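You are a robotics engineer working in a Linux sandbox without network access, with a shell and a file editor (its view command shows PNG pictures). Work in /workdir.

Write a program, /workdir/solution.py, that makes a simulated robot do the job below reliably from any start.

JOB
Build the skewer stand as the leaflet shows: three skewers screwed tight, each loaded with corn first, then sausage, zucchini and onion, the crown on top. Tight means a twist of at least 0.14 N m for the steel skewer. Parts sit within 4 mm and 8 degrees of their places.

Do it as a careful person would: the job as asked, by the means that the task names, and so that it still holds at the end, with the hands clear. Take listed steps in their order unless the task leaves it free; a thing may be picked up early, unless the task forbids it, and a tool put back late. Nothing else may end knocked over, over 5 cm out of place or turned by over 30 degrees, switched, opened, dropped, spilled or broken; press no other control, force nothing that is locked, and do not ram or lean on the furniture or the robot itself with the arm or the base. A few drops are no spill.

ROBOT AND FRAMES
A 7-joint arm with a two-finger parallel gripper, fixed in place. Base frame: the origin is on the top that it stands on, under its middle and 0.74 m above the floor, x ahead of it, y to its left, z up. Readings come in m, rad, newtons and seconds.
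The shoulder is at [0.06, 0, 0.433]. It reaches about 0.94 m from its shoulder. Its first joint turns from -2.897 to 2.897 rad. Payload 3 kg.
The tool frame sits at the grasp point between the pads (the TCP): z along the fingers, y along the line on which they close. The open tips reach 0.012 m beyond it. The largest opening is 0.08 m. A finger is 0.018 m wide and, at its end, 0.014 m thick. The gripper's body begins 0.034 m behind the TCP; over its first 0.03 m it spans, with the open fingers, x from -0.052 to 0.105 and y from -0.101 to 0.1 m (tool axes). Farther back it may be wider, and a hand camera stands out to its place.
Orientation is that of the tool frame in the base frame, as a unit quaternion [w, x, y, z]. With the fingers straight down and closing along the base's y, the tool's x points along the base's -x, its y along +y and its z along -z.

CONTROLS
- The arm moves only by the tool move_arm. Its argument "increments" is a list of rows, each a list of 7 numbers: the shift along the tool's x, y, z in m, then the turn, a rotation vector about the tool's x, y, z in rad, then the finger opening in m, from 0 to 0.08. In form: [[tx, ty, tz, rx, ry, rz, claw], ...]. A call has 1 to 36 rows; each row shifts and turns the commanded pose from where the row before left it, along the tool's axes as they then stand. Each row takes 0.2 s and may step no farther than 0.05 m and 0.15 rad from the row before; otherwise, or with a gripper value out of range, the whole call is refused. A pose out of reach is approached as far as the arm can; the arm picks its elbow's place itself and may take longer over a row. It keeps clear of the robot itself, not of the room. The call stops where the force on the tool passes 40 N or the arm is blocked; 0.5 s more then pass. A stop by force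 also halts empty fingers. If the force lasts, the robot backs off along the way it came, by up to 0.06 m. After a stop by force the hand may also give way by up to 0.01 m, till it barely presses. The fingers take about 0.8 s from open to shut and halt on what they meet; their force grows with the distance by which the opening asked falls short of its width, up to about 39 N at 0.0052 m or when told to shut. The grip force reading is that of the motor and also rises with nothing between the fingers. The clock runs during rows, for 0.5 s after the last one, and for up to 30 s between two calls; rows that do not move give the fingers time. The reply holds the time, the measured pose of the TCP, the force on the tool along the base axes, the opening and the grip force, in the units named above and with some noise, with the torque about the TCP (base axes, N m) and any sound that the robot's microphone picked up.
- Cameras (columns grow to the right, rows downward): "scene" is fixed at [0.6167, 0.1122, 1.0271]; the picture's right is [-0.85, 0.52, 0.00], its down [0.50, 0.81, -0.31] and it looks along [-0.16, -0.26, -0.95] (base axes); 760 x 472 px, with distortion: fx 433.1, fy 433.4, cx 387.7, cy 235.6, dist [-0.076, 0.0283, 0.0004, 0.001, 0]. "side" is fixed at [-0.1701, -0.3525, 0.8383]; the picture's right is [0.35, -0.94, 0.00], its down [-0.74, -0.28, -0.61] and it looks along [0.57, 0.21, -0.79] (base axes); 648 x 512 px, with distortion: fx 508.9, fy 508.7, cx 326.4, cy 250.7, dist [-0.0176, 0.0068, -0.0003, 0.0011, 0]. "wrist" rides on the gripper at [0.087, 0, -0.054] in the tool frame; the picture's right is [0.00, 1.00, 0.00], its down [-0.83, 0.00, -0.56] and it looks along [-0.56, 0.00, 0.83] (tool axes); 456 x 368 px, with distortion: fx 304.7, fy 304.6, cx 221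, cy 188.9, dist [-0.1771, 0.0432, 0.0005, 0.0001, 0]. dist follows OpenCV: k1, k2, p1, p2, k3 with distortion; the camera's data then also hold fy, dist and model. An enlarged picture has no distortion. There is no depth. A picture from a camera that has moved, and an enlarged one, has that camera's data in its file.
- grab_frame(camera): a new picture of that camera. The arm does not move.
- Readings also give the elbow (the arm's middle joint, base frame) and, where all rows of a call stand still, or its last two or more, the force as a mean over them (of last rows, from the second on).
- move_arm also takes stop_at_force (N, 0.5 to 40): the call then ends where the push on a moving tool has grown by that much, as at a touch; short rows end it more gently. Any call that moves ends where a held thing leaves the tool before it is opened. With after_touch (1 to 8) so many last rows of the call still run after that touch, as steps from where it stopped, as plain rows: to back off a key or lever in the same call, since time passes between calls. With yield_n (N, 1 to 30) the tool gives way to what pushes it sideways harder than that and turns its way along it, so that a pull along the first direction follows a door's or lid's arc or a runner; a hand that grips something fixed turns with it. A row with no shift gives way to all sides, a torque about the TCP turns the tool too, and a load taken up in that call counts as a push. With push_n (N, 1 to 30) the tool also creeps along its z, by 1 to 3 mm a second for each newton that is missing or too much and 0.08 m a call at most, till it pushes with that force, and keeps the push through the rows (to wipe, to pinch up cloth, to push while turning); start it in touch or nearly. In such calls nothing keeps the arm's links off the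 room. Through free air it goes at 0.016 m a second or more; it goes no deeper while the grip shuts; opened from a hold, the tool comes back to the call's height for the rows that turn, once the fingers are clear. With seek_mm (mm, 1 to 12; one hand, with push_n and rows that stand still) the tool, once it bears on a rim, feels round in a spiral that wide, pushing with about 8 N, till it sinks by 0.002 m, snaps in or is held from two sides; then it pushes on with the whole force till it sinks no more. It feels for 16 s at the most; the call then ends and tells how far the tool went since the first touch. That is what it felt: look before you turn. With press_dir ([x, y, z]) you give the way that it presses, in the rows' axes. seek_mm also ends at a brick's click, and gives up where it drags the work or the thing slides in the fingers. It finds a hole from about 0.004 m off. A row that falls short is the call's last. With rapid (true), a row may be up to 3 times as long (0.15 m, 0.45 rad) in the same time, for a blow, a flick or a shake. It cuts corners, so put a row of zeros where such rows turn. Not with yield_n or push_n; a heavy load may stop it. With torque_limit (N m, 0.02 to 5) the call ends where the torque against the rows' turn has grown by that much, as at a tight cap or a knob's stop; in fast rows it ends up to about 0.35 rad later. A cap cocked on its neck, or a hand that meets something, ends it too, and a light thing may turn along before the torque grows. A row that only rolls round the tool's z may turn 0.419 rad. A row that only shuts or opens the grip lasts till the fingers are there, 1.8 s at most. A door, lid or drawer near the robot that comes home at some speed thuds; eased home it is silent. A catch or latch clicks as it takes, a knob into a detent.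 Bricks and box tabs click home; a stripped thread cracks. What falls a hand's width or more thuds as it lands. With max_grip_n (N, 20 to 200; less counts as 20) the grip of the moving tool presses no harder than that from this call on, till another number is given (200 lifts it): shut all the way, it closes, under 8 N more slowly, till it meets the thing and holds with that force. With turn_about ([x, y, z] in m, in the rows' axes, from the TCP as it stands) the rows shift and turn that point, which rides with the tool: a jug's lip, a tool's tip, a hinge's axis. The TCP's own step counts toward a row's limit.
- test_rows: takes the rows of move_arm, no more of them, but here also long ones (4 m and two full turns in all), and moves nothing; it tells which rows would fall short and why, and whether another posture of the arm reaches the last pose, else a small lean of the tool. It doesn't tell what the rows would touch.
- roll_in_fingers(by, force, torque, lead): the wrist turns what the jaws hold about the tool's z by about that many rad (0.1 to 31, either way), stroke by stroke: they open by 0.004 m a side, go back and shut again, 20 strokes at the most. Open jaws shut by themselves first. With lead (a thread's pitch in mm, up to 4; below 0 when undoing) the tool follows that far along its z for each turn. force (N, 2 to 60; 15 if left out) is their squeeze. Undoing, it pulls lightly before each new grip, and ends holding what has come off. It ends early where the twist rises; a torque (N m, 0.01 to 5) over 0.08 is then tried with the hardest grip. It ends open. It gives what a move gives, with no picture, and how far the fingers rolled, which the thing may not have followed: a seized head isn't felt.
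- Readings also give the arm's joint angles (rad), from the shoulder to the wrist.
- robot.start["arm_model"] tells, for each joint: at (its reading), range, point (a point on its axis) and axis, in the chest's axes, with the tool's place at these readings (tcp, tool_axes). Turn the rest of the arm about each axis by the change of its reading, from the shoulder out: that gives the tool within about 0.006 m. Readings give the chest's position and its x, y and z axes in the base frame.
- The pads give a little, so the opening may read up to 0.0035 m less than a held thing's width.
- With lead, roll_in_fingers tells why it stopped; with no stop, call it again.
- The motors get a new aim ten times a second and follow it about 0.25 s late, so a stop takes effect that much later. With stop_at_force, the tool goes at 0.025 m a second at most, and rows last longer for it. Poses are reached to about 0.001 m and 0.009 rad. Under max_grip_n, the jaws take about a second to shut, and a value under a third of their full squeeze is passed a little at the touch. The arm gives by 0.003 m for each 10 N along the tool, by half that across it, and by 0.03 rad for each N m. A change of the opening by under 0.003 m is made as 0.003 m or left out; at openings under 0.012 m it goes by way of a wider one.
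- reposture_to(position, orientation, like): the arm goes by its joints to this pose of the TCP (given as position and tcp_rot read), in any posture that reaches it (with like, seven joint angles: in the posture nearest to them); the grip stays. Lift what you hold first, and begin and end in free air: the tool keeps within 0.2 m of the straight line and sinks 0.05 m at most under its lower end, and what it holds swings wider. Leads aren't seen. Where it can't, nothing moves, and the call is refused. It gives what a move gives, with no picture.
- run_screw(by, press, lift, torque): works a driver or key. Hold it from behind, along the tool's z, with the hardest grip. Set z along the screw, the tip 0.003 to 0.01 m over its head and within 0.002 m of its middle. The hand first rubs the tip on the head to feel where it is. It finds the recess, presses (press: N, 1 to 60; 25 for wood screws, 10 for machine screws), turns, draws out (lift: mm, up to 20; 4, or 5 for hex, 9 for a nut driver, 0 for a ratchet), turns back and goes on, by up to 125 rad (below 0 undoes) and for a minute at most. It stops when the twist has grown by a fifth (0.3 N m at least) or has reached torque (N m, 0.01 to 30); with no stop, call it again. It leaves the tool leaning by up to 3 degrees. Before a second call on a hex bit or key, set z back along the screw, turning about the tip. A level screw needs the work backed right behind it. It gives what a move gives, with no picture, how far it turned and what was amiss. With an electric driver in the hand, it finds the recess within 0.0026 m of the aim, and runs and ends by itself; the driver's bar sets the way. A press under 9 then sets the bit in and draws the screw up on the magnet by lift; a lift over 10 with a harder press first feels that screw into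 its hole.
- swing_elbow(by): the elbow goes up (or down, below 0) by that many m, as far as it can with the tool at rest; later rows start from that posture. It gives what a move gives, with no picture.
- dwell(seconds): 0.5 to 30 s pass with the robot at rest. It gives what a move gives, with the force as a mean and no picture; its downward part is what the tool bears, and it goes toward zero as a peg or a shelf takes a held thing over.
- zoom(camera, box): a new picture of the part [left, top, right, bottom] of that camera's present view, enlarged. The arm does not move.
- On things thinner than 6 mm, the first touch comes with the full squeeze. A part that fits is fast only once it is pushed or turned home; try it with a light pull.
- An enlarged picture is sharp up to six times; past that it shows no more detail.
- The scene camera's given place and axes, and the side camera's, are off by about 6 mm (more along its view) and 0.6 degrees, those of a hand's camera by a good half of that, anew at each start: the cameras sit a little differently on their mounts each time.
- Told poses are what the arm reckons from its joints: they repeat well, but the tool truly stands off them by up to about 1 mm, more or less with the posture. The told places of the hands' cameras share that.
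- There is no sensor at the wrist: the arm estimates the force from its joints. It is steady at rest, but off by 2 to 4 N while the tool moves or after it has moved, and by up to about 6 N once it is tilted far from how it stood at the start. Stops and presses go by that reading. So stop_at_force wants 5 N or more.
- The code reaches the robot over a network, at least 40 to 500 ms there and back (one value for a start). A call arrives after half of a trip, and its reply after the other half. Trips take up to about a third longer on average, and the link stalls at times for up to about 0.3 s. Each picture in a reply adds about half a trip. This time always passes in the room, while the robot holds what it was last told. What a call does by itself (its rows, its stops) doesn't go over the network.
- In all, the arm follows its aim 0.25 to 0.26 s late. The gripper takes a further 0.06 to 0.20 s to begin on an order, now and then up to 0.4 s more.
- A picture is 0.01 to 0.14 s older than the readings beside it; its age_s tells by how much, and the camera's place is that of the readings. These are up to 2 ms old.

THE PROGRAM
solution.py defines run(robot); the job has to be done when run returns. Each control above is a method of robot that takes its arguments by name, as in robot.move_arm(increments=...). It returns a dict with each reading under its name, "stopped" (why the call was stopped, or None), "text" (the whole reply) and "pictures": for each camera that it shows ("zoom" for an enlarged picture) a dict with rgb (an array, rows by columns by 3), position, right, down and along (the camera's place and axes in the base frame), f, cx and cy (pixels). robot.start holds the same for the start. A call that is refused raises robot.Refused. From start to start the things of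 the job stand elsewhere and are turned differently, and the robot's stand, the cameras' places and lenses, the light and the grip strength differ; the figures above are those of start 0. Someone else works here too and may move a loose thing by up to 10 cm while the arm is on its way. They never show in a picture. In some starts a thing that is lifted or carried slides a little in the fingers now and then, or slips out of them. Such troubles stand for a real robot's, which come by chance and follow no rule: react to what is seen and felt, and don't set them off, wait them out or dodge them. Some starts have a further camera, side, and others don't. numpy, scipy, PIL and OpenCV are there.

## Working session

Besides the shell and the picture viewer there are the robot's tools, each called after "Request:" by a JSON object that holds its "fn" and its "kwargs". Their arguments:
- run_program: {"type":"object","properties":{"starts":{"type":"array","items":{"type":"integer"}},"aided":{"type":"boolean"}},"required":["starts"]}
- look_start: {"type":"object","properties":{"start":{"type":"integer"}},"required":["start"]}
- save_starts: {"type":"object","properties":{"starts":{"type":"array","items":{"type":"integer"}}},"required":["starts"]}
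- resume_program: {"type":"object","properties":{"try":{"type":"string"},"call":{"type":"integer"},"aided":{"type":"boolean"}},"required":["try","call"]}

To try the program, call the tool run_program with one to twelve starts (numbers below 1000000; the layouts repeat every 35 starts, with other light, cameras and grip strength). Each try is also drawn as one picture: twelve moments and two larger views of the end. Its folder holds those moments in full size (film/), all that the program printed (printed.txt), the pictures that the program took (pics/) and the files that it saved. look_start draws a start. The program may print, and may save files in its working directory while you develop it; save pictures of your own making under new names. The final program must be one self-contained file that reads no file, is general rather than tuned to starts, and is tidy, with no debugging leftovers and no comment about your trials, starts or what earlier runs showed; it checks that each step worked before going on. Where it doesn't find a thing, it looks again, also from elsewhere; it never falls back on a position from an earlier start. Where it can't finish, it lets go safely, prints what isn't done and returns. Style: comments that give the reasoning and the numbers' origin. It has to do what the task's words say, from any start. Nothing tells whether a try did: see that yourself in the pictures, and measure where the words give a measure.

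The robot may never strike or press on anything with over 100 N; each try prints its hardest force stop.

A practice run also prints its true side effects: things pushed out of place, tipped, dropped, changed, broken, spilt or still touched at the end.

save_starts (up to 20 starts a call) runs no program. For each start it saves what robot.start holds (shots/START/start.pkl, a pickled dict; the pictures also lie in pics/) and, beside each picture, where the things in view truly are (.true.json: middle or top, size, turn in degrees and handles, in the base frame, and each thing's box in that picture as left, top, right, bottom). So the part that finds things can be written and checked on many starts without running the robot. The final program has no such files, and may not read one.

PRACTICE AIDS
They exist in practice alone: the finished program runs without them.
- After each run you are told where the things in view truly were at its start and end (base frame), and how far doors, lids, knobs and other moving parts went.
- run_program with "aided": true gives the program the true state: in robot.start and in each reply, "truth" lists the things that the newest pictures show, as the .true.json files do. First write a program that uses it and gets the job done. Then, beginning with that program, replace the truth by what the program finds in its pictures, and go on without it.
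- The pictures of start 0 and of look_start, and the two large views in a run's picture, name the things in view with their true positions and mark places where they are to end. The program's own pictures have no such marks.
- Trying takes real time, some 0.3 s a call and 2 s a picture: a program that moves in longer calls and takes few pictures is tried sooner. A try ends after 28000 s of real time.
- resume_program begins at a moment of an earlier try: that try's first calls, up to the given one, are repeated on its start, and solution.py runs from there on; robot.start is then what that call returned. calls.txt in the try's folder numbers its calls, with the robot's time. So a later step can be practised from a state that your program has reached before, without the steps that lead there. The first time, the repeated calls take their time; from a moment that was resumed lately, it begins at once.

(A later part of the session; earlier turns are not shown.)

```bash
cd /workdir && cat src/e_spot.py
```

```text
# ---------------------------------------------------------------------------- the parts

# Every part's own axes start at the middle of its underside, with z up.
PAN_RADIUS, PAN_HEIGHT = 0.0848, 0.0193
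HANDLE_END, HANDLE_SIDE = 0.1074, 0.022
HANDLE_UNDERSIDE, HANDLE_TOP = 0.015, 0.018
STUD_CIRCLE, STUD_TOP = 0.042, 0.025
FOOT_RADIUS, FOOT_HEIGHT = 0.0135, 0.018
ROD_RADIUS, SKEWER_LENGTH = 0.003, 0.156
HOLE_RADIUS = 0.004
RING_RADIUS, RING_HEIGHT = 0.0105, 0.004  # the crown's three rings
KNOB_RADIUS, KNOB_TOP = 0.011, 0.034

Colour = namedtuple("Colour", "warm pink")  # the ranges seen from near and far, in light and shade
Food = namedtuple("Food", "radius height face cut skin")  # face is the radius of the cut face
FOODS = {  # in the leaflet's order
    "corn": Food(0.023, 0.028, 0.0212, Colour((0.45, 1.5), (-1.5, -0.55)), Colour((0.5, 1.3), (-1.2, -0.55))),
    "sausage": Food(0.016, 0.026, 0.016, Colour((-0.1, 0.1), (0.3, 0.4)), Colour((0.3, 1.2), (0.2, 0.45))),
    "zucchini": Food(0.0215, 0.022, 0.0211, Colour((-0.38, -0.25), (-0.19, -0.11)), Colour((-0.4, 0.3), (-1.5, -0.6))),
    "onion": Food(0.023, 0.024, 0.0217, Colour((-0.6, -0.45), (0.22, 0.3)), Colour((-0.5, 0.05), (0.7, 1.9))),
}
Sighting = namedtuple("Sighting", "score pose")
CELL = 0.0015


def top_of(kind):
    """Height of the face by which a part is known."""
    return FOODS[kind].height if kind in FOODS else {"skewer": FOOT_HEIGHT, "crown": KNOB_TOP}[kind]


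def ring_mean(layer, inner, outer, cell=CELL):
    """For each cell of a plan, the layer's mean over a ring round it."""
    distance = apart(plan_grid((0, 0), np.ceil(outer / cell) * cell, cell, 0), (0, 0))
    kernel = ramp(distance, outer + cell / 2, outer - cell / 2)
    kernel *= ramp(distance, inner - cell / 2, inner + cell / 2) if inner else 1
    return cv2.filter2D(layer.astype(np.float32), -1, kernel / kernel.sum(), borderType=cv2.BORDER_CONSTANT)


def summits(score, points, least, spacing, cell=CELL):
    """The places where a score peaks above least, best first."""
    size = 2 * int(spacing / cell) + 1
    score = score.astype(np.float32)
    tops = (score >= cv2.dilate(score, np.ones((size, size)))) & (score > least)
    return sorted(zip(score[tops], points[tops]), key=lambda top: -top[0])


def likeness(tones, colour):
    """How well tones fit a colour: 1 within its ranges, and falling off outside."""
    warm, pink = tones.warm - tones.warm.clip(*colour.warm), tones.pink - tones.pink.clip(*colour.pink)
    return tones.seen * np.exp(-0.5 * ((warm / 0.19) ** 2 + (pink / 0.115) ** 2))


def steel(tones):
    """Bare steel mirrors the ceiling: it is far cooler than wood, and not dark."""
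    return tones.seen * ramp(tones.warm, -0.25, -0.45)


def iron(tones, scene):
    """The pan is as cool as steel, but far darker than most of a scene."""
    usual = np.percentile(scene.bright[scene.seen], 75) if scene.seen.any() else 0
    return steel(tones) * ramp(tones.bright, usual - 0.3, usual - 0.6)


def spot_food(view, kind, centre, half):
    """Slices lying flat: a disc of the cut face's colour with a dark hole, which lids lack."""
    food = FOODS[kind]
    inner = 0.014 if kind == "corn" else 0.006  # corn has a pale core
    points = plan_grid(centre, half, CELL, food.height + BOARD_HEIGHT / 2)
    tones = view.tones(points)
    hole = ring_mean(tones.bright, 0.006, 0.009) - ring_mean(tones.bright, 0, 0.003)
    score = ring_mean(likeness(tones, food.cut), inner, food.radius - 0.004) * hole.clip(0, 1)
    found = []
    for _, point in summits(score, points, 0.08, 0.012):
        # Edges and print pass that test on average; a slice passes it on all eight sides.
        rim = view.tones(circle(0.0075, 0, 32, point))
        ring = view.tones(circle((inner + food.radius - 0.004) / 2, 0, 32, point))
        depth = rim.bright.reshape(8, -1).mean(1).min() - view.tones(circle(0.002, 0, 8, point)).bright.mean()
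        sides = np.sort(likeness(ring, food.cut).reshape(8, -1).mean(1))
        value = rim.seen.all() * ramp(depth, 0.03, 0.25) * (sides.mean() + sides[1]) / 2
        found.append(Sighting(value, pose(point - (food.height + BOARD_HEIGHT / 2) * UP)))
    return found


def spot_askew(view, kind):
    """Middles of what may be a part that has fallen over: a patch of a slice's skin, or a foot of steel."""
    cell, radius = 0.003, FOODS[kind].radius if kind in FOODS else FOOT_RADIUS
    points = plan_grid(*view.footprint(), cell, radius)
    tones = view.tones(points)
    layer = likeness(tones, FOODS[kind].skin) if kind in FOODS else steel(tones) * (1 - iron(tones, tones))
    score = ring_mean(layer, 0, radius, cell) - 2 * ring_mean(layer, radius + 0.006, radius + 0.012, cell)
    return [point for _, point in summits(score, points, 0.2, 0.03, cell)]


def slice_match(food, view, middles, axes):
    """For trial poses of a slice: how much of it the view would show, and how much of that has its colours."""
    outward = np.tile(circle(1, 0, 18), (4, 1))
    steps = np.repeat([[-3], [-1], [1], [3]], 18, 0)
    # Four rings on the skin and two on each face; all these points stand for about the same area.
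    body = np.vstack([food.radius * outward + steps / 8 * food.height * UP,
                      food.radius * (0.55 + 0.1 * abs(steps)) * outward + np.sign(steps) * food.height / 2 * UP])
    points, normals = body @ axes + middles, np.vstack([outward, np.sign(steps) * UP]) @ axes
    tones = view.tones(points)
    area = tones.seen * dot(unit(view.eye - points), normals)[..., 0].clip(0)
    match = np.where(np.arange(len(body)) < len(outward), likeness(tones, food.skin), likeness(tones, food.cut))
    return area.sum(1), (area * match).sum(1)


def skewer_match(view, middles, axes):
    """The same for a toppled skewer, which is cooler or brighter than what lies to both its sides."""
    heights = np.r_[np.repeat([0.004, 0.014], 3), np.linspace(0.026, 0.15, 16)]
    beside = np.where(heights < FOOT_HEIGHT, FOOT_RADIUS + 0.004, ROD_RADIUS + 0.003)[:, None]
    within = np.r_[[-0.008, 0, 0.008] * 2, np.zeros(16)][:, None]
    points = middles + (heights[:, None] - FOOT_HEIGHT / 2) * axes[:, 2:]
    across = unit(np.cross(axes[:, 2:], view.eye - middles))
    left, inside, right = (view.tones(points + offset * across) for offset in (-beside, within, beside))
    step = np.maximum(np.minimum(left.warm, right.warm) - inside.warm,
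                      0.5 * (inside.bright - np.maximum(left.bright, right.bright)))
    seen = left.seen & inside.seen & right.seen
    return seen.sum(1), (seen * ramp(step, 0, 0.3)).sum(1)


def fit_askew(kind, middle, views):
    """The pose of a slice or a skewer that may lie any way, from random trials ever closer round the best."""
    match = partial(slice_match, FOODS[kind]) if kind in FOODS else skewer_match
    best, random = np.r_[middle, 0, 0], np.random.default_rng(0)
    for shift, turn in ((0.004, 1.1), (0.006, 0.5), (0.005, 0.2), (0.003, 0.1), (0.0015, 0.05), (0.0007, 0.02)):
        trials = best + random.normal(size=(4000, 5)) * (shift, shift, shift, turn, turn)
        trials[0] = best
        axes = Rotation.from_rotvec(np.pad(trials[:, 3:], ((0, 0), (0, 1)))).as_matrix().transpose(0, 2, 1)
        shown, right = np.sum([match(view, trials[:, None, :3], axes) for view in views], 0)
        winner = np.argmax(right - (0.5 if kind in FOODS else 0.2) * shown)
        best = trials[winner]
    frame = pose(best[:3], axes[winner].T)
    if kind in FOODS and tilt(frame) > np.pi / 2:  # its faces are alike
        frame = frame @ FINGERS_DOWN
    return Fit(frame @ pose(-top_of(kind) / 2 * UP), right[winner] / max(shown[winner], 1), shown[winner])


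def spot_skewers(view, centre, half):
    """Standing skewers: the foot's top is a small cool disc with warmer things all round."""
    points = plan_grid(centre, half, CELL, FOOT_HEIGHT)
    tones = view.tones(points)
    step = ring_mean(tones.warm, 0.016, 0.021) - ring_mean(tones.warm, 0.005, 0.012)
    score = ring_mean(steel(tones), 0.005, 0.012) * ramp(step, 0.1, 0.7)
    score *= ramp(ring_mean(steel(tones), 0.017, 0.022), 0.5, 0.15)
    score *= ramp(ring_mean(tones.pink, 0.005, 0.012), 0.4, 0.25) * (ring_mean(tones.seen, 0, 0.018) > 0.9)
    return [Sighting(value, pose(point - FOOT_HEIGHT * UP))
            for value, point in summits(score, points, 0.2, 0.015)]


def spot_crown(view, centre, half):
    """A red knob with three steel arms round it. A sausage is less pink, an onion's skin pinker and cooler."""
    points = plan_grid(centre, half, CELL, 0.03)
    tones = view.tones(points)
    red = tones.seen * ramp(tones.pink, 0.35, 0.52) * ramp(tones.pink - tones.warm, 0.9, 0.68)
    found = []
    for _, point in summits(ring_mean(red, 0, 0.007) - ring_mean(red, 0.016, 0.022), points, 0.3, 0.015):
        angles = np.radians(np.arange(0, 360, 3))
        spokes = level(angles)[:, None] * np.linspace(0.018, 0.036, 8)[:, None] + [*point[:2], 0.004]
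        around = view.tones(spokes)
        arms = (steel(around) + 0.4 * ~around.seen).mean(1).reshape(3, -1).mean(0)
        contrast = arms - np.roll(arms, len(arms) // 2)
        contrast = contrast + np.roll(contrast, 1) + np.roll(contrast, -1)
        if contrast.max() / 3 > 0.2:
            found.append(Sighting(contrast.max() / 3, pose([*point[:2], 0], angles[contrast.argmax()] * UP)))
    return found


def spot_pan(view, centre, half):
    """A large dark, colourless disc; x points along its handle."""
    cell = 0.003
    points = plan_grid(centre, half, cell, PAN_HEIGHT)
    tones = view.tones(points)
    score = ring_mean(iron(tones, tones), 0.068, 0.082, cell) - ring_mean(iron(tones, tones), 0.089, 0.103, cell)
    found = []
    for value, point in summits(score, points, 0.45, 0.05, cell):
        angles = np.radians(np.arange(0, 360, 2))
        tab = np.array(list(product(np.linspace(0.09, 0.104, 4), np.linspace(-0.018, 0.018, 9), [-0.003])))
        handle = iron(view.tones(np.array([place(pose(point, a * UP), tab) for a in angles])), tones).mean(1)
        found.append(Sighting(value * handle.max(), pose(point - PAN_HEIGHT * UP, angles[handle.argmax()] * UP)))
    return found


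def spot(view, kind, centre, half, least=0.3):
    """Parts of a kind that the view shows in a square round a place, best first."""
    special = {"pan": spot_pan, "skewer": spot_skewers, "crown": spot_crown}
    found = special[kind](view, centre, half) if kind in special else spot_food(view, kind, centre, half)
    return sorted((one for one in found if one.score >= least), key=lambda one: -one.score)
```

```bash
cd /workdir && cat src/i_scout.py
```

```text
# ---------------------------------------------------------------------------- finding things


# How far the hand camera may sit from its told place, by the robot's description.
SEAT_DOUBT = np.array([0.003, 0.003, 0.007, 0.006, 0.006, 0.006])


class Setback(Exception):
    """A step went wrong in a way that another try may mend."""


class Scout:
    """Finds the room, the pan and the parts, and keeps track of them."""

    def __init__(self, robot):
        self.robot, self.arm, self.camera = robot, Arm(robot), Camera(robot.start)
        self.layout, self.held, self.surveyed = None, None, False
        self.way_out = []  # poses from the present work up to where the hand may travel

    def look(self):
        picture = self.robot.grab_frame(camera="wrist")["pictures"]["wrist"]
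        return View(picture, self.camera, self.arm.reading["opening"])

    def move(self, poses, **options):
        if not self.arm.follow(list(poses), **options):
            if self.layout:
                self.layout.bumps.append(self.arm.tool)
            raise Setback(self.arm.reading["stopped"])

    def travel(self, goal):
        route = self.layout.route(self.arm.tool, goal, self.arm.reading["opening"], self.held)
        if route.gap < LEAST:
            raise Setback("there is no clear way")
        self.move(route.path, rest=2)
        self.arm.lift_elbow()

    def withdraw(self):
        """Go up by the way that was planned, from its nearest pose on."""
        way, self.way_out = list(self.way_out), []
        if way:
            nearest = np.argmin([np.linalg.norm(tool[:3, 3] - self.arm.tool[:3, 3]) for tool in way])
            self.move(way[min(nearest + 1, len(way) - 1):])

    def unwind(self):
        """Turn a wound upper arm back, high up and with the hand empty.

        Where the robot finds no way to, it does farther out, where that arm stands upright.
        """
        angle, _, _, twist, _, _ = polar(self.arm.tool)
        for radius in (0.4, 0.53):
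            goal = from_polar([angle, radius, 0.36, np.clip(twist, -0.5, 1.0), 0, 0])
            if self.arm.winding > 1.0 and self.layout.gaps(goal[None, None], 0.08)[0] > ENOUGH:
                self.travel(goal)
                with suppress(self.robot.Refused):
                    self.arm.swing_to(goal)

    def survey(self):
        """Look all round from high up, where nothing stands, then closer where needed."""
        self.camera = Camera(self.robot.start)
        angle, _, _, twist, _, _ = polar(self.arm.tool)
        self.move(arc(self.arm.tool, from_polar([angle, 0.36, 0.42, twist, 0, 0])))
        views = []
        for angle in np.linspace(1, -1, 7) * np.copysign(TURN / 4, angle):
            self.arm.swing_to(hand_pose(SHOULDER * [1, 1, 0] + 0.35 * level(angle) + 0.48 * UP, 0, 0.33))
            views.append(self.look())
        self.camera.wood = wood_colour(views)
        self.layout = Layout(find_room(views))
        self.find_pan(views)
        around = self.circle_pan(HOVER)
        self.fit_pan(around, SEAT_DOUBT)
        views += around
        self.layout.room = find_room(views)
        for view in views:
            self.notice(view)
        self.search(NEEDED)
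        self.fit_pan(around + self.circle_pan(0.1), SEAT_DOUBT)
        self.camera.doubt, self.surveyed = 0.002, True

    def looks_at(self, points):
        """A view of each of these places that can be seen, and each from somewhere else."""
        eyes = []
        for point in points:
            tool = self.layout.vantage(point, eyes)
            if tool is not None and self.layout.route(self.arm.tool, tool, 0.08, self.held).gap > LEAST:
                self.travel(tool)
                view = self.look()
                eyes.append(view.eye)
                yield view

    def looks_round(self, first=()):
        """Views of some places and then of the whole table, twice over. Each covers about 0.4 by 0.5."""
        room = self.layout.room
        grid = place(room.corner, list(product((0.15, 0.4, 0.65), (0.15, 0.45, 0.72), [0.0])))
        start = first[0] if first else room.corner[:3, 3]
        return self.looks_at([*first, *sorted(grid[room.distance(grid) > 0], key=partial(apart, start))] * 2)

    def find_pan(self, views):
        room = self.layout.room
        for batch in chain([views], ([view] for view in self.looks_round())):
            found = [one for view in batch for one in spot(view, "pan", *view.footprint(), least=0.4)
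                     if room.shows(view.eye, one.pose[:3, 3], 0.05)]
            if found:
                self.layout.pan = max(found, key=lambda one: one.score).pose
                return
        raise Setback("the pan is nowhere to be seen")

    def circle_pan(self, height, count=4, hidden=True):
        """Views of the pan from up to four sides; the arm cannot hold the hand upright nearer than 0.33."""
        middle = self.layout.pan[:3, 3]
        middle = middle + max(0, 0.33 - apart(middle, SHOULDER)) * level(bearing(middle))
        twists = sorted((-1.0, 0.3, 1.6, 2.9), key=lambda twist: abs(twist - polar(self.arm.tool)[3]))[:count]
        views = []
        for twist in sorted(twists, reverse=bool(polar(self.arm.tool)[3] > np.mean(twists))):
            top = max(height, HOVER)
            path = descents(hand_pose(middle + height * UP, twist)[None], top - height)
            if self.layout.gaps(path, 0.08, self.held)[0] > ENOUGH:
                self.travel(path[0, -1])
                self.way_out = path[0]
                self.move(path[0, :1], rest=2)
                views.append(self.hide_known(self.look()) if hidden else self.look())
                self.withdraw()
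        return views

    def fit_pan(self, views, seat_doubt=np.zeros(6)):
        """Measure the pan in several views. The camera's true seat is the one with which they agree."""
        if not views:
            raise Setback("the hand cannot get over the pan")
        pan = self.layout.pan
        for doubt, reach, share in ((0.004, 0.015, 1), (0.0013, 0.003, 0.6)):
            pan, support, _ = fit(pan_shape, pan, views, (doubt, doubt, 0, 0, 0, 10 * doubt), reach, share * seat_doubt)
        if support < 0.65:
            raise Setback("the pan is not where it was")
        self.layout.pan = pan

    def follow_pan(self, moved=False):
        """The pan is loose: measure it anew after work on it, and search for it if it has gone."""
        height = HOVER + (GRIPS[self.held.kind][0] if self.held else 0)
        if not moved:
            views = self.circle_pan(height, 2)
            with suppress(Setback):
                return self.fit_pan(views)
        self.find_pan([self.look()])
        return self.fit_pan(self.circle_pan(height))

    def watch_pan(self, view):
        """The hand must not go down beside a stand that someone has moved."""
        middle = self.layout.pan[:3, 3]
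        if any(apart(one.pose[:3, 3], middle) > 0.015 for one in spot(view, "pan", middle, 0.22, least=0.5)[:1]):
            raise Setback("the pan is not where it was")

    def hide_known(self, view, also=()):
        """Leave what stands on the pan, what the hand holds and some other parts out of a view."""
        held = [Part(self.held.kind, view.tool @ self.held.pose)] if self.held else []
        for part in [*self.layout.built(), *held, *also]:
            hide_part(view, part.kind, part.pose)
        return view

    def plain_sight(self, view, part):
        """Whether a view must show a part, if that is where it is thought to be."""
        top = place(part.pose, top_of(part.kind) * UP)
        return (view.tones(circle(0.028, 0, 12, top)).seen.all() and unit(view.eye - top) @ part.pose[:3, 2] > 0.75
                and self.layout.room.in_line(view.eye, top))

    def plausible(self, view, kind, top):
        """Whether a loose part can be where a view shows the like of its top."""
        room = self.layout.room
        if kind == "skewer":  # the crown's rings and the board's corners look like a foot
            if (any(apart(top, crown.spot) < STUD_CIRCLE + 0.008 for crown in self.sure_of("crown"))
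                    or room.board.distance(top * [1, 1, 0]) < 0.005):
                return False
        return room.shows(view.eye, top) and apart(top, self.layout.pan[:3, 3]) > PAN_RADIUS

    def notice(self, view):
        """Bring the list of loose parts up to date with a view; a near one counts more than a far one."""
        layout = self.layout
        self.hide_known(view)
        # The corn's pale core looks like a zucchini, so corn goes first where two kinds are seen in one place.
        found = sorted(((one.score + (kind == "corn"), kind, one) for kind in NEEDED
                        for one in spot(view, kind, *view.footprint())), key=lambda entry: -entry[0])
        confirmed = []
        for _, kind, one in found:
            top = place(one.pose, top_of(kind) * UP)
            if not self.plausible(view, kind, top) or any(apart(top, other.spot) < 0.02 for other in confirmed):
                continue
            there = [old for old in layout.loose if apart(old.spot, top) < 0.02]
            if kind == "zucchini" and any(old.kind == "corn" for old in there):
                confirmed += [old for old in there if old.kind == "corn"]
                continue
            part = next((old for old in there if old.kind == kind), None)
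            if part is None:
                part = Part(kind, one.pose, 0.0)
                layout.loose.append(part)
            distance = np.linalg.norm(view.eye - top)
            if distance < part.seen_from or (distance < 0.4 and apart(part.spot, top) > 0.008):
                part.pose, part.seen_from = layout.room.rests(kind, one.pose)[0], distance
            gain = 1.5 * (one.score - 0.3) * ramp(distance, 1.1, 0.4)
            for other in {part, *there}:
                other.belief = min(1.0, other.belief + (gain if other is part else -gain))
            confirmed.append(part)
        for part in layout.loose:
            if part not in confirmed and self.plain_sight(view, part):
                part.belief -= 0.6 * ramp(np.linalg.norm(view.eye - part.spot), 0.7, 0.35)
        layout.loose = [part for part in layout.loose if part.belief > 0]

    def sure_of(self, kind):
        return [part for part in self.layout.loose if part.kind == kind and part.belief >= SURE and part.misses < 2]

    def search(self, wanted, first=()):
        """Look round till so many loose parts of each kind are known; returns whether they are."""
        def complete():
            return all(len(self.sure_of(kind)) >= count for kind, count in wanted.items())

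        doubtful = [part.spot for part in self.layout.likely() if part.kind in wanted and part.belief < SURE]
        for view in [] if complete() else self.looks_round([*first, *doubtful]):
            self.notice(view)
            if complete():
                break
        return complete()

    def search_fallen(self, kind, first):
        """Look round for a slice that stands on its rim or leans on something; None if there is none."""
        food, room, tried = FOODS[kind], self.layout.room, []
        hide = partial(self.hide_known, also=self.sure_of(kind))
        for view in map(hide, self.looks_round(first)):
            for middle in spot_skin(view, food):
                if room.shows(view.eye, middle) and all(apart(middle, other) > 0.03 for other in tried):
                    tried.append(middle)
                    found = fit_by_colour(food, middle, [view, *map(hide, self.looks_at([middle] * 3))])
                    if found.support > 0.7 and found.count > 40:  # about a tenth of it in each view
                        return Part(kind, found.pose)
        return None

    def locate(self, part, views):
        """Measure a part's pose exactly; returns whether the last view bears it out."""
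        lean, yaw = 0.08 * (part.kind in FOODS), 0.05 * (part.kind == "crown")
        rise = 0.002 * (part.kind in FOODS)
        top = pose(place(part.pose, top_of(part.kind) * UP), part.pose[:3, :3])
        guesses = self.layout.room.rests(part.kind, top) + [part.pose]
        found = max((fit(SHAPES[part.kind], guess, views, (0.003, 0.003, rise, lean, lean, yaw), 0.01)
                     for guess in guesses), key=lambda one: one.support)
        if tilt(found.pose) < 0.07:
            flat = self.layout.room.flat(found.pose)
            found = fit(SHAPES[part.kind], flat, views, (0.0015, 0.0015, 0, 0, 0, yaw / 4), 0.003)
        last = fit(SHAPES[part.kind], found.pose, views[-1:], np.zeros(6), 0.0)
        if last.support < 0.33 or last.count < 24:
            return False
        part.pose, part.seen_from = found.pose, 0.0
        return True

    def in_place(self, part):
        """Whether a part on the stand is seen within 0.004 of its place, from here or from another side."""
        def seen(view):
            found = fit(SHAPES[part.kind], part.pose, [view], (0.0006, 0.0006, 0.004, 0.02, 0.02, 0), 0.004)
            return found.support > 0.6 and found.count >= 24 and abs(found.pose - part.pose)[2, 3] < 0.004
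        return seen(self.look()) or any(map(seen, self.circle_pan(HOVER + 0.03, hidden=False)))

    def locate_pan(self, view):
        """Measure the pan anew in a view taken from where the hand is about to work."""
        self.hide_known(view)
        found = likelier(*(fit(pan_shape, self.layout.pan, [view], (doubt, doubt, 0, 0, 0, turn), 3 * doubt)
                           for doubt, turn in ((0.001, 0.005), (0.003, 0.03))))
        if found.count >= 40 and found.support < 0.6:
            raise Setback("the pan is not where it was")
        if found.count >= 40:
            self.layout.pan = found.pose
```

```bash
cd /workdir && cat src/h_plan.py
```

```text
# ---------------------------------------------------------------------------- planning

SEATED, THREAD_START = 0.014, 0.017  # underside of a skewer that is screwed home, or only set on
TIPS = SEATED + SKEWER_LENGTH
NEEDED = {"skewer": 3, **{kind: 3 for kind in FOODS}, "crown": 1}
LEVELS = dict(zip(NEEDED, np.cumsum([SEATED, FOOT_HEIGHT, *(food.height for food in FOODS.values())])))
HOVER = 0.21  # with the TCP this high, the fingers pass 0.028 over the tips
NEAR = 0.045  # the last look is taken this far before a grip
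ABOVE = 0.008  # a held part is lined up this far over what it goes on
RELEASE = 0.012  # the fingers open this much wider than a part to let it go
ENOUGH, LEAST = 0.012, 0.002  # a gap that covers all errors of the plan, and the least that is tried
REGRIP = 0.008  # what it costs, weighed as lost gap, to set a part down and take it anew
# Height of the TCP over a part's underside, and the width held there. The fingertips stay
# 0.004 over the table; a skewer's tip stays 0.015 short of the hand's body.
GRIPS = {"skewer": (0.136, 2 * ROD_RADIUS), "crown": (0.025, 2 * KNOB_RADIUS),
         **{kind: (0.016, 2 * food.radius) for kind, food in FOODS.items()}}
YAWS = np.array([pose(turn=angle * UP) for angle in np.radians(np.arange(0, 360, 7.5))])
SURE = 0.6  # belief in a part: one close look at a real one gives about this, a false one far less
# A plan's path runs from its goal back up; its work is the turn or the pull that is made there.
Plan = namedtuple("Plan", "merit gap path opening work", defaults=[None])
Route = namedtuple("Route", "gap path")


class Part:
    """A part and its pose: in the base frame, or in tool axes while it is held."""

    def __init__(self, kind, frame, belief=1.0):
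        self.kind, self.pose, self.belief = kind, frame, belief
        self.seen_from = np.inf  # the distance of the look that gave the pose
        self.misses = 0  # how often the hand has come for it in vain

    @property
    def spot(self):
        return self.pose[:3, 3]


def backed(tools, directions, distance):
    result = np.array(tools)
    result[..., :3, 3] += directions * distance
    return result


def ways_out(tools, aside=None):
    """Paths from these poses up to HOVER: along the fingers, straight up, outward, or aside."""
    along, up = -tools[:, :3, 2], np.broadcast_to(UP, (len(tools), 3))
    outward = unit(UP + unit((tools[:, :3, 3] - SHOULDER) * [1, 1, 0]))
    ways = [(along, along), (along, up), (up, up), (along, outward)]
    if aside is not None:
        ways.append((unit(aside + 0.5 * up), unit(aside + 3 * up)))
    paths = []
    for first, then in ways:
        near = backed(tools, first, NEAR)
        top = backed(near, then, (HOVER - near[:, 2, 3:]).clip(0) / then[:, 2:])
        stops = [tools + (near - tools) * share for share in (0, 0.5, 1)]
        paths.append(np.stack(stops + [near + (top - near) * share for share in (0.25, 0.5, 0.75, 1)], 1))
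    return np.concatenate(paths)


def descents(tools, drop):
    """Upright paths of this length that end in these poses."""
    return np.stack([backed(tools, UP, rise) for rise in np.linspace(0, drop, 2 + int(drop / 0.03))], 1)


def turn_between(tools, other):
    return Rotation.from_matrix(tools[:, :3, :3] @ other[:3, :3].T).magnitude()


def best_first(plans):
    return sorted((plan for plan in plans if plan.gap > LEAST), key=lambda plan: -plan.merit)


class Layout:
    """What is known to be where, and the ways for the hand between it."""

    def __init__(self, room, pan=None, loose=()):
        self.room, self.pan, self.loose = room, pan, list(loose)
        self.order = (0, 1, 2)  # the studs in the order of work, in thirds of a turn from the handle's opposite
        self.stacks = [[], [], []]  # the kinds on each stud, from the bottom up; the crown counts to the last
        self.bumps = []  # tool poses at which the arm met something that no plan foresaw

    def stud(self, index, height=0.0):
        return self.pan @ pose(STUD_CIRCLE * level(np.pi + self.order[index] * TURN / 3) + height * UP)

    def home(self, kind, index):
        """Where a part belongs on the stand."""
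        return self.pan @ pose(LEVELS[kind] * UP, np.pi * UP) if kind == "crown" else self.stud(index, LEVELS[kind])

    def built(self, without=None):
        """The parts on the stand, but for those on the stud of that number."""
        return [Part(kind, self.home(kind, index))
                for index, stack in enumerate(self.stacks) if index != without for kind in stack]

    def missing(self, kind):
        return NEEDED[kind] - sum(stack.count(kind) for stack in self.stacks)

    def likely(self):
        """The loose parts that are sure, and as many doubtful ones as are still missing."""
        parts = []
        for kind in NEEDED:
            missing = self.missing(kind)
            known = sorted((part for part in self.loose if part.kind == kind), key=lambda part: -part.belief)
            parts += [part for rank, part in enumerate(known) if rank < missing or missing and part.belief >= SURE]
        return parts

    def points(self, without=None):
        """Points on everything but one loose part, or but what is on the stud of that number."""
        parts = self.likely()
        if isinstance(without, Part):  # whatever else is thought to be in its very place is a mistake
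            parts = [part for part in parts if apart(part.spot, without.spot) > 0.02]
        parts += [] if self.pan is None else [Part("pan", self.pan), *self.built(without)]
        return np.vstack([np.zeros((0, 3))] + [place(part.pose, part_points(part.kind)) for part in parts])

    def gaps(self, paths, opening, held=None, without=None, joints=True):
        """The least gap along each path; -1 where the table or, if asked, the joints forbid it."""
        hand, count = hand_boxes(opening), paths.shape[1]
        free = self.room.above_table(paths[:, 0], hand)
        if joints:
            free &= Posture(paths.reshape(-1, 4, 4)).possible().reshape(-1, count).all(1)
        gaps, points = np.where(free, AMPLE, -1.0), self.points(without)
        boxes = hand + (part_boxes(held.kind, held.pose) if held else [])
        for tools in (paths[:, :1], paths[:, 1:]):  # most paths fail at their goal already
            live = gaps > 0
            if tools[live].size:
                least = self.room.clearance(tools[live].reshape(-1, 4, 4), boxes, points).reshape(live.sum(), -1).min(1)
                gaps[live] = np.minimum(gaps[live], least)
        return gaps

    def merits(self, paths, gaps):
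        """How good paths are. A gap counts in full up to ENOUGH; all else is weighed as lost gap."""
        arm, ends = Posture(paths[:, 0]), paths[:, 0]
        merit = np.minimum(gaps, ENOUGH) + 0.1 * gaps
        merit -= 0.003 * ramp(abs(wrap(arm.twist - TWIST_MIDDLE)), TWIST_PLAY - 0.5, TWIST_PLAY)
        merit -= 0.006 * (ramp(arm.span, 0.69, arm.STRETCHED) + ramp(arm.span, 0.26, 0.22))
        # A folded arm, or a wrist that is nearly straight, makes the elbow swing far aside.
        merit -= 0.003 * ramp(arm.span, 0.34, 0.22) + 0.003 * ramp(arm.wrist_bend, 0.6, 0.0)
        for bump in self.bumps:
            merit -= 0.01 * ramp(apart(ends[:, :3, 3], bump[:3, 3]), 0.1, 0.05) * ramp(turn_between(ends, bump), 0.8, 0)
        return merit

    def ranked(self, paths, opening, cost, like, **options):
        """The best plans for these paths. Between equals, little turning from like wins."""
        gaps = self.gaps(paths, opening, **options)
        merit = self.merits(paths, gaps) - cost - 0.0003 * turn_between(paths[:, 0], like)
        return [Plan(merit[k], gaps[k], paths[k], opening) for k in np.argsort(-merit)[:6]]

    def plan_take(self, part, like, puts=None):
        """Ways to grip a part, best first; puts gives the ways to put on a part that is held so.

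        The hand leans only as far as it must: for reach, or to clear a wall or the robot.
        A slice at the very end of the reach is taken a little high and short of its middle.
        """
        height, width = GRIPS[part.kind]
        opening, found = min(width + 0.018, 0.08), []
        # On the skewers the fingers must stand between the crown's arms: the camera is over one, or opposite.
        turns, yaws = (YAWS[:9:8], THIRDS) if part.kind == "crown" else (YAWS[:1], YAWS)
        for lean in (0, 0.15, 0.3, 0.45, 0.6, 0.75):
            if any(plan.merit > ENOUGH + 0.001 - 0.008 * lean for plan in found):
                break
            spots = [(0, 0)] + ([(0, 0.004), (0.004, 0.004)] if part.kind in FOODS else [])
            for turn, pitch, (short, high) in product(turns, {lean, -min(lean, 0.45)}, spots):
                rise = 0 if part.kind == "skewer" else max(high, 0.006 * np.sin(lean))
                grip = turn @ pose((short, 0, height + rise)) @ FINGERS_DOWN @ pose(turn=(0, pitch, 0))
                cost = 0.008 * lean + 0.5 * (short + high)
                if puts:
                    later = [plan.merit for plan in puts(Part(part.kind, inverse(grip)))]
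                    cost += np.clip(ENOUGH - max(later, default=-1), 0, REGRIP)
                found += self.ranked(ways_out(part.pose @ yaws @ grip), opening, cost, like, without=part)
        return best_first(found)

    def plan_pick_up(self, part, like):
        """Ways to grip a slice across its rim however it lies; their work is its pose for setting down.

        Over the table the hand can lean by 0.45 towards its camera and by 0.7 away. What is
        left of the slice's tilt then, up to 0.75, is less than the 0.88 at which it would fall
        back on its rim.
        """
        food, found = FOODS[part.kind], []
        for pitch, rise in product(np.arange(-1.2, 1.5, 0.15), (0.005, 0.009)):
            grips = part.pose @ pose(food.height / 2 * UP) @ YAWS @ FINGERS_DOWN @ pose(turn=(0, pitch, 0))
            grips = backed(grips[grips[:, 2, 2] < -0.7], UP, rise)
            later = np.clip(pitch, -0.45, 0.7)
            held = inverse(pose(0.02 * UP) @ FINGERS_DOWN @ pose(turn=(0, later, 0)))
            cost = 0.008 * abs(pitch - later) + 0.002 * abs(pitch) + 0.3 * rise
            plans = self.ranked(ways_out(grips), 2 * food.radius + 0.024, cost, like, without=part) if len(grips) else []
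            found += [plan._replace(work=held) for plan in plans]
        return best_first(found)

    def best_pull(self, part, like):
        """Of the shifts along the table that a slice can be given, the one that makes it easiest to grip."""
        def ease(shift):
            moved, trial = Part(part.kind, shifted(part.pose, shift)), copy(self)
            trial.loose = [moved if other is part else other for other in self.loose]
            plans = trial.plan_take(moved, like)
            return max([plan.merit for plan in plans], default=-1) - 0.03 * np.linalg.norm(shift)

        others, pulls = cKDTree(self.points(part)), []
        for length, angle in product((0.03, 0.06, 0.09), bearing(part.spot) + np.radians(np.arange(90, 271, 22.5))):
            rims = np.vstack([circle(FOODS[part.kind].radius, 0.005, 16, part.spot + share * length * level(angle))
                              for share in (0.4, 0.7, 1)])
            level_way = np.ptp(self.room.headroom(rims)) < 0.001
            if level_way and min(others.query(rims)[0].min(), self.room.distance(rims).min()) > 0.008:
                pulls.append(length * level(angle))
        gains = np.array([ease(pull) for pull in pulls]) - ease(np.zeros(3))
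        return next((pulls[k] for k in np.argsort(-gains) if gains[k] > 0.003 and self.plan_drag(part, pulls[k], like)), None)

    def plan_drag(self, part, pull, like):
        """Ways to pull a slice out of a nook with the corner of one fingertip in its hole, best first.

        The other finger leads, so the hand's wide body stays 0.04 farther out than for a grip.
        Rolled by 0.1 the corner dips by over 0.001, and the leading finger clears the board.
        """
        found, yaws = [], np.concatenate([YAWS @ pose(turn=k * TURN / len(YAWS) / 3 * UP) for k in range(3)])
        for side, roll, pitch in product((-1, 1), (0.1, 0.2), (-0.3, -0.2, -0.14, 0.14, 0.2, 0.3)):
            hand = pose(turn=(0, pitch, 0)) @ pose((-np.copysign(0.009, pitch), side * 0.04, 0.012)) @ FINGERS_DOWN
            strokes = np.stack([
                shifted(part.pose, share * pull) @ yaws
                @ pose((top_of(part.kind) - 0.001) * UP, (-side * np.interp(share, (0, 1 / 3), (roll, 0.1)), 0, 0)) @ hand
                for share in np.linspace(0, 1, 7)], 1)
            strokes = strokes[side * strokes[:, -1, :3, 1] @ unit(pull) > 0.5]
            after = np.concatenate([strokes, descents(strokes[:, -1], 0.1)], 1)
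            gaps = self.gaps(after.reshape(-1, 1, 4, 4), 0.08, without=part).reshape(len(after), -1).min(1)
            for k in [k for k in np.argsort(-gaps)[:12] if gaps[k] > LEAST]:
                cost = 0.008 * (roll + abs(abs(pitch) - 0.2)) + max(ENOUGH - gaps[k], 0)
                found += [plan._replace(work=inverse(strokes[k, 0]) @ strokes[k]) for plan in self.ranked(
                    ways_out(strokes[k, :1], unit(pull)), 0.08, cost, like, without=part)]
        return best_first(found)

    def adapted(self, plan, planned, part):
        """A plan to take a part, moved to the part's newest pose; None if it is no longer good there."""
        middle = GRIPS[part.kind][0] * UP
        turn = rotation_vector(part.pose @ inverse(planned))
        if part.kind != "crown":
            turn = np.cross(planned[:3, 2], part.pose[:3, 2])
        change = pose(place(part.pose, middle), turn) @ pose(-place(planned, middle))
        path = change @ plan.path
        gap = self.gaps(path[None], plan.opening, without=part)[0]
        good = gap > max(LEAST, min(plan.gap, ENOUGH) - 0.004) and np.linalg.norm(turn) < 0.1
        return plan._replace(gap=gap, path=path) if good and apart(part.spot, planned[:3, 3]) < 0.02 else None

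    def plan_put(self, held, goal, entry, like, **options):
        """Ways to lower a held part straight down to a goal, from just over the height entry."""
        tools = goal @ (THIRDS if held.kind == "crown" else YAWS) @ inverse(held.pose)
        paths = descents(tools, entry + ABOVE - goal[2, 3])
        # With the camera over the stand, the stacks would hide the pan's outline.
        inward = unit((self.pan - goal)[:3, 3] * [1, 1, 0]) * (held.kind != "crown")
        cost = 0.002 * (tools[:, :3, 0] @ inward).clip(0)
        return best_first(self.ranked(paths, GRIPS[held.kind][1] + RELEASE, cost, like, **options))

    def plan_load(self, held, index, like):
        """Ways to thread a slice on a skewer, till the tip is 0.01 short of the hand's body.

        The crown is brought right down, unless the hand has to lean too far for that.
        """
        if held.kind == "crown":
            home = self.home("crown", index)
            return self.plan_put(held, home, TIPS, like) or self.plan_put(held, shifted(home, 0.015 * UP), TIPS, like)
        depth = 0.024 + inverse(held.pose)[2, 3]
        return self.plan_put(held, self.stud(index, TIPS - depth), TIPS, like, without=index)

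    def plan_turn(self, index, grip, drop, opening, sweeps):
        """Ways to come down by drop to a grip (in a stud's axes) and turn clockwise about the stud.

        Of the sweeps given (as steps of YAWS), a longer one wins if there is room for it.
        """
        paths = descents(self.stud(index) @ YAWS[::-1] @ grip, drop)
        gaps = self.gaps(paths, opening, without=index)
        ease = self.merits(paths, gaps)
        found = []
        for sweep in sweeps:
            least_gap, least_ease = (np.min([np.roll(values, -k) for k in range(sweep + 1)], 0)
                                     for values in (gaps, ease))
            first, angle = least_ease.argmax(), sweep * TURN / len(YAWS)
            found.append(Plan(least_ease[first] + 0.003 * np.log(angle), least_gap[first], paths[first], opening, angle))
        return found

    def plan_strokes(self, index, held=None):
        """Ways to spin a skewer down by its rod, best first: one that is held, or that is on its stud."""
        if held and tilt(held.pose) < np.pi - 0.65:
            return []  # the fingers would hide its foot from the camera
        height = GRIPS["skewer"][0]
        grips = [inverse(held.pose)] if held else [
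            pose(height * UP) @ FINGERS_DOWN @ pose(turn=(0, pitch, 0)) for pitch in (0, 0.3, 0.45, 0.6)]
        drop = STUD_TOP + ABOVE - THREAD_START if held else HOVER - height - THREAD_START
        return best_first([one for grip in grips for one in self.plan_turn(
            index, pose(THREAD_START * UP) @ grip, drop, 0.02, range(8, 37, 4))])

    def plan_tighten(self, index):
        """Ways to grip a skewer's foot with the fingertips and turn it by 45 degrees, best first.

        The hand leans by 37 degrees, so that the rod passes 0.007 in front of its body, and
        rolls by 7 degrees, so that it passes 0.003 beside the camera's stalk. The deeper the
        pads reach down the foot, the better they hold; the tips stay 0.004 over the pan's floor.
        Rolled to the first side they hold a little better, and half the sweep is a last resort.
        """
        found = []
        for (side, side_cost), (sweep, sweep_cost) in product(((1, 0), (-1, 0.003)), ((6, 0), (3, ENOUGH))):
            rod = unit(np.array([0.75, 0.15 * side, -1]))
            turn = Rotation.align_vectors([UP, (1, 0, 0)], [rod, (1, 0, 0)], weights=[np.inf, 1])[0].as_matrix()
            plan, = self.plan_turn(index, pose((-0.004, 0, 0.031), turn), HOVER - 0.025, 0.04, [sweep])
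            found.append(plan._replace(merit=plan.merit - side_cost - sweep_cost))
        return best_first(found)

    def best_order(self, pan):
        """The merit of the hardest foot to tighten, and the order of the bare studs that makes it best.

        The skewers before stand in the way, and so may the loose ones; those nearest go on first.
        """
        done, parts = NEEDED["skewer"] - self.missing("skewer"), self.likely()
        skewers = sorted((part for part in parts if part.kind == "skewer"),
                         key=lambda part: apart(part.spot, pan[:3, 3]))

        def merit(order, index):
            trial = Layout(self.room, pan, [part for part in parts if part not in skewers[:index + 1 - done]])
            trial.order, trial.stacks = order, [["skewer"]] * index
            return max((plan.merit for plan in trial.plan_tighten(index)), default=-1)

        return max(((min(merit(order, index) for index in range(done, 3)), order)
                    for order in permutations(range(3)) if order[:done] == self.order[:done]),
                   key=lambda entry: entry[0])

    def plan_draw(self, like):
        """Ways to draw the pan 0.03 away from the leaflet by a bare stud; none unless that helps with the feet."""
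        now, others = self.best_order(self.pan)[0], Layout(self.room, None, self.loose)
        grips = np.concatenate([self.stud(index, STUD_TOP) @ YAWS @ FINGERS_DOWN for index in range(3)])
        paths = descents(grips, HOVER - STUD_TOP)
        for pull in 0.03 * level(heading(self.room.corner[:3, 0]) + np.radians([0, 45, -45])):
            if now > ENOUGH - 0.004:
                break
            outline = place(shifted(self.pan, pull), part_points("pan"))
            room = min(cKDTree(others.points()).query(outline)[0].min(), self.room.past_board(outline).min())
            if room > 0.005 and self.best_order(shifted(self.pan, pull))[0] > now + 0.003:
                free = others.gaps(backed(paths, pull, 1), 0.02) > ENOUGH
                plans = others.ranked(paths[free], 0.02, 0, like) if free.any() else []
                return best_first([plan._replace(work=pull) for plan in plans])
        return []

    def route(self, start, goal, opening, held=None):
        """Poses from one place over the table to another: the lowest arc with room to spare."""
        hang = max(0.012, GRIPS[held.kind][0]) if held else 0.012
        ends = self.gaps(np.array([[start], [goal]]), opening, held, joints=False)
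        best_gap, best = -np.inf, None
        for height, (inner, outer), (most_twist, most_lean) in product(
                (TIPS + hang + 0.025, 0.29, 0.35, 0.43), ((0, 1), (0.36, 0.6), (0.38, 0.42)),
                ((np.pi, np.pi), (TWIST_PLAY - 0.2, 0))):
            low = (-np.pi, inner, height, TWIST_MIDDLE - most_twist, -most_lean, -most_lean)
            high = (np.pi, outer, 1, TWIST_MIDDLE + most_twist, most_lean, most_lean)
            vias = [from_polar(polar(end).clip(low, high)) for end in (start, goal)]
            legs = arc(start, vias[0]), arc(*vias) + arc(vias[1], goal)
            # Wherever the hand is, it must get away: the first leg need only get no nearer to anything.
            first, rest = (self.gaps(np.array(leg)[:, None], opening, held, joints=leg is legs[1]).min() for leg in legs)
            gap, path = min(rest, first + max(0, 2 * LEAST - ends[0])), legs[0] + legs[1]
            if gap > best_gap + 0.001:
                best_gap, best = gap, path
            if gap >= max(min(0.025, *(ends - 0.001)), 2 * LEAST):
                break
        return Route(best_gap, best)

    def vantage(self, point, used):
        """A pose from which the camera sees a place well, away from the eyes used before."""
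        tools = np.array([
            hand_pose(SHOULDER * [1, 1, 0] + radius * level(bearing(point) + aside) + height * UP, twist, pitch)
            for aside, radius, height, twist, pitch in product(
                (-0.3, 0, 0.3), (0.33, 0.42, 0.51, 0.6), (0.24, 0.31), TURN / 4 * np.arange(-1, 3), (0, 0.3, 0.55))])
        # The camera's place and axis in the tool frame, from the robot's description.
        eyes, axes = tools[:, :3] @ (0.087, 0, -0.054, 1), tools[:, :3, :3] @ (-0.56, 0, 0.83)
        sight = unit(point - eyes)
        cost = np.linalg.norm(point - eyes, axis=1) + 0.8 * (1 - dot(sight, axes)[:, 0]) + 0.6 * (1 + sight[:, 2])
        cost += sum(0.2 * ramp(np.linalg.norm(eyes - eye, axis=1), 0.15, 0.0) for eye in used)
        gaps = self.gaps(tools[:, None], 0.08)
        return next((tools[k] for k in np.argsort(cost) if gaps[k] > 0.025 and self.room.in_line(eyes[k], point)), None)

    def free_places(self, kind, near):
        """Level places with room for a part and the fingers, nearest first. Steel shows only on wood."""
        places = plan_grid(SHOULDER, 0.6, 0.03, 0.0).reshape(-1, 3)
        places = places[ramp(apart(places, SHOULDER), 0.36, 0.56) % 1 > 0]
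        places = places[[self.room.on_table(one, 0.1) for one in places]]
        beyond = self.room.past_board(places)
        places[beyond < 0, 2] = BOARD_HEIGHT
        room = np.minimum(cKDTree(self.points()[:, :2]).query(places[:, :2])[0], self.room.distance(places) - 0.06)
        room = np.minimum(room, (abs(beyond) if kind in FOODS else beyond) + 0.01)
        room = np.minimum(room, apart(places, self.pan[:3, 3]) - 2 * PAN_RADIUS)  # the hand's room for the feet
        return places[np.argsort(0.05 * apart(places, near) - np.minimum(room, 0.08))]
```

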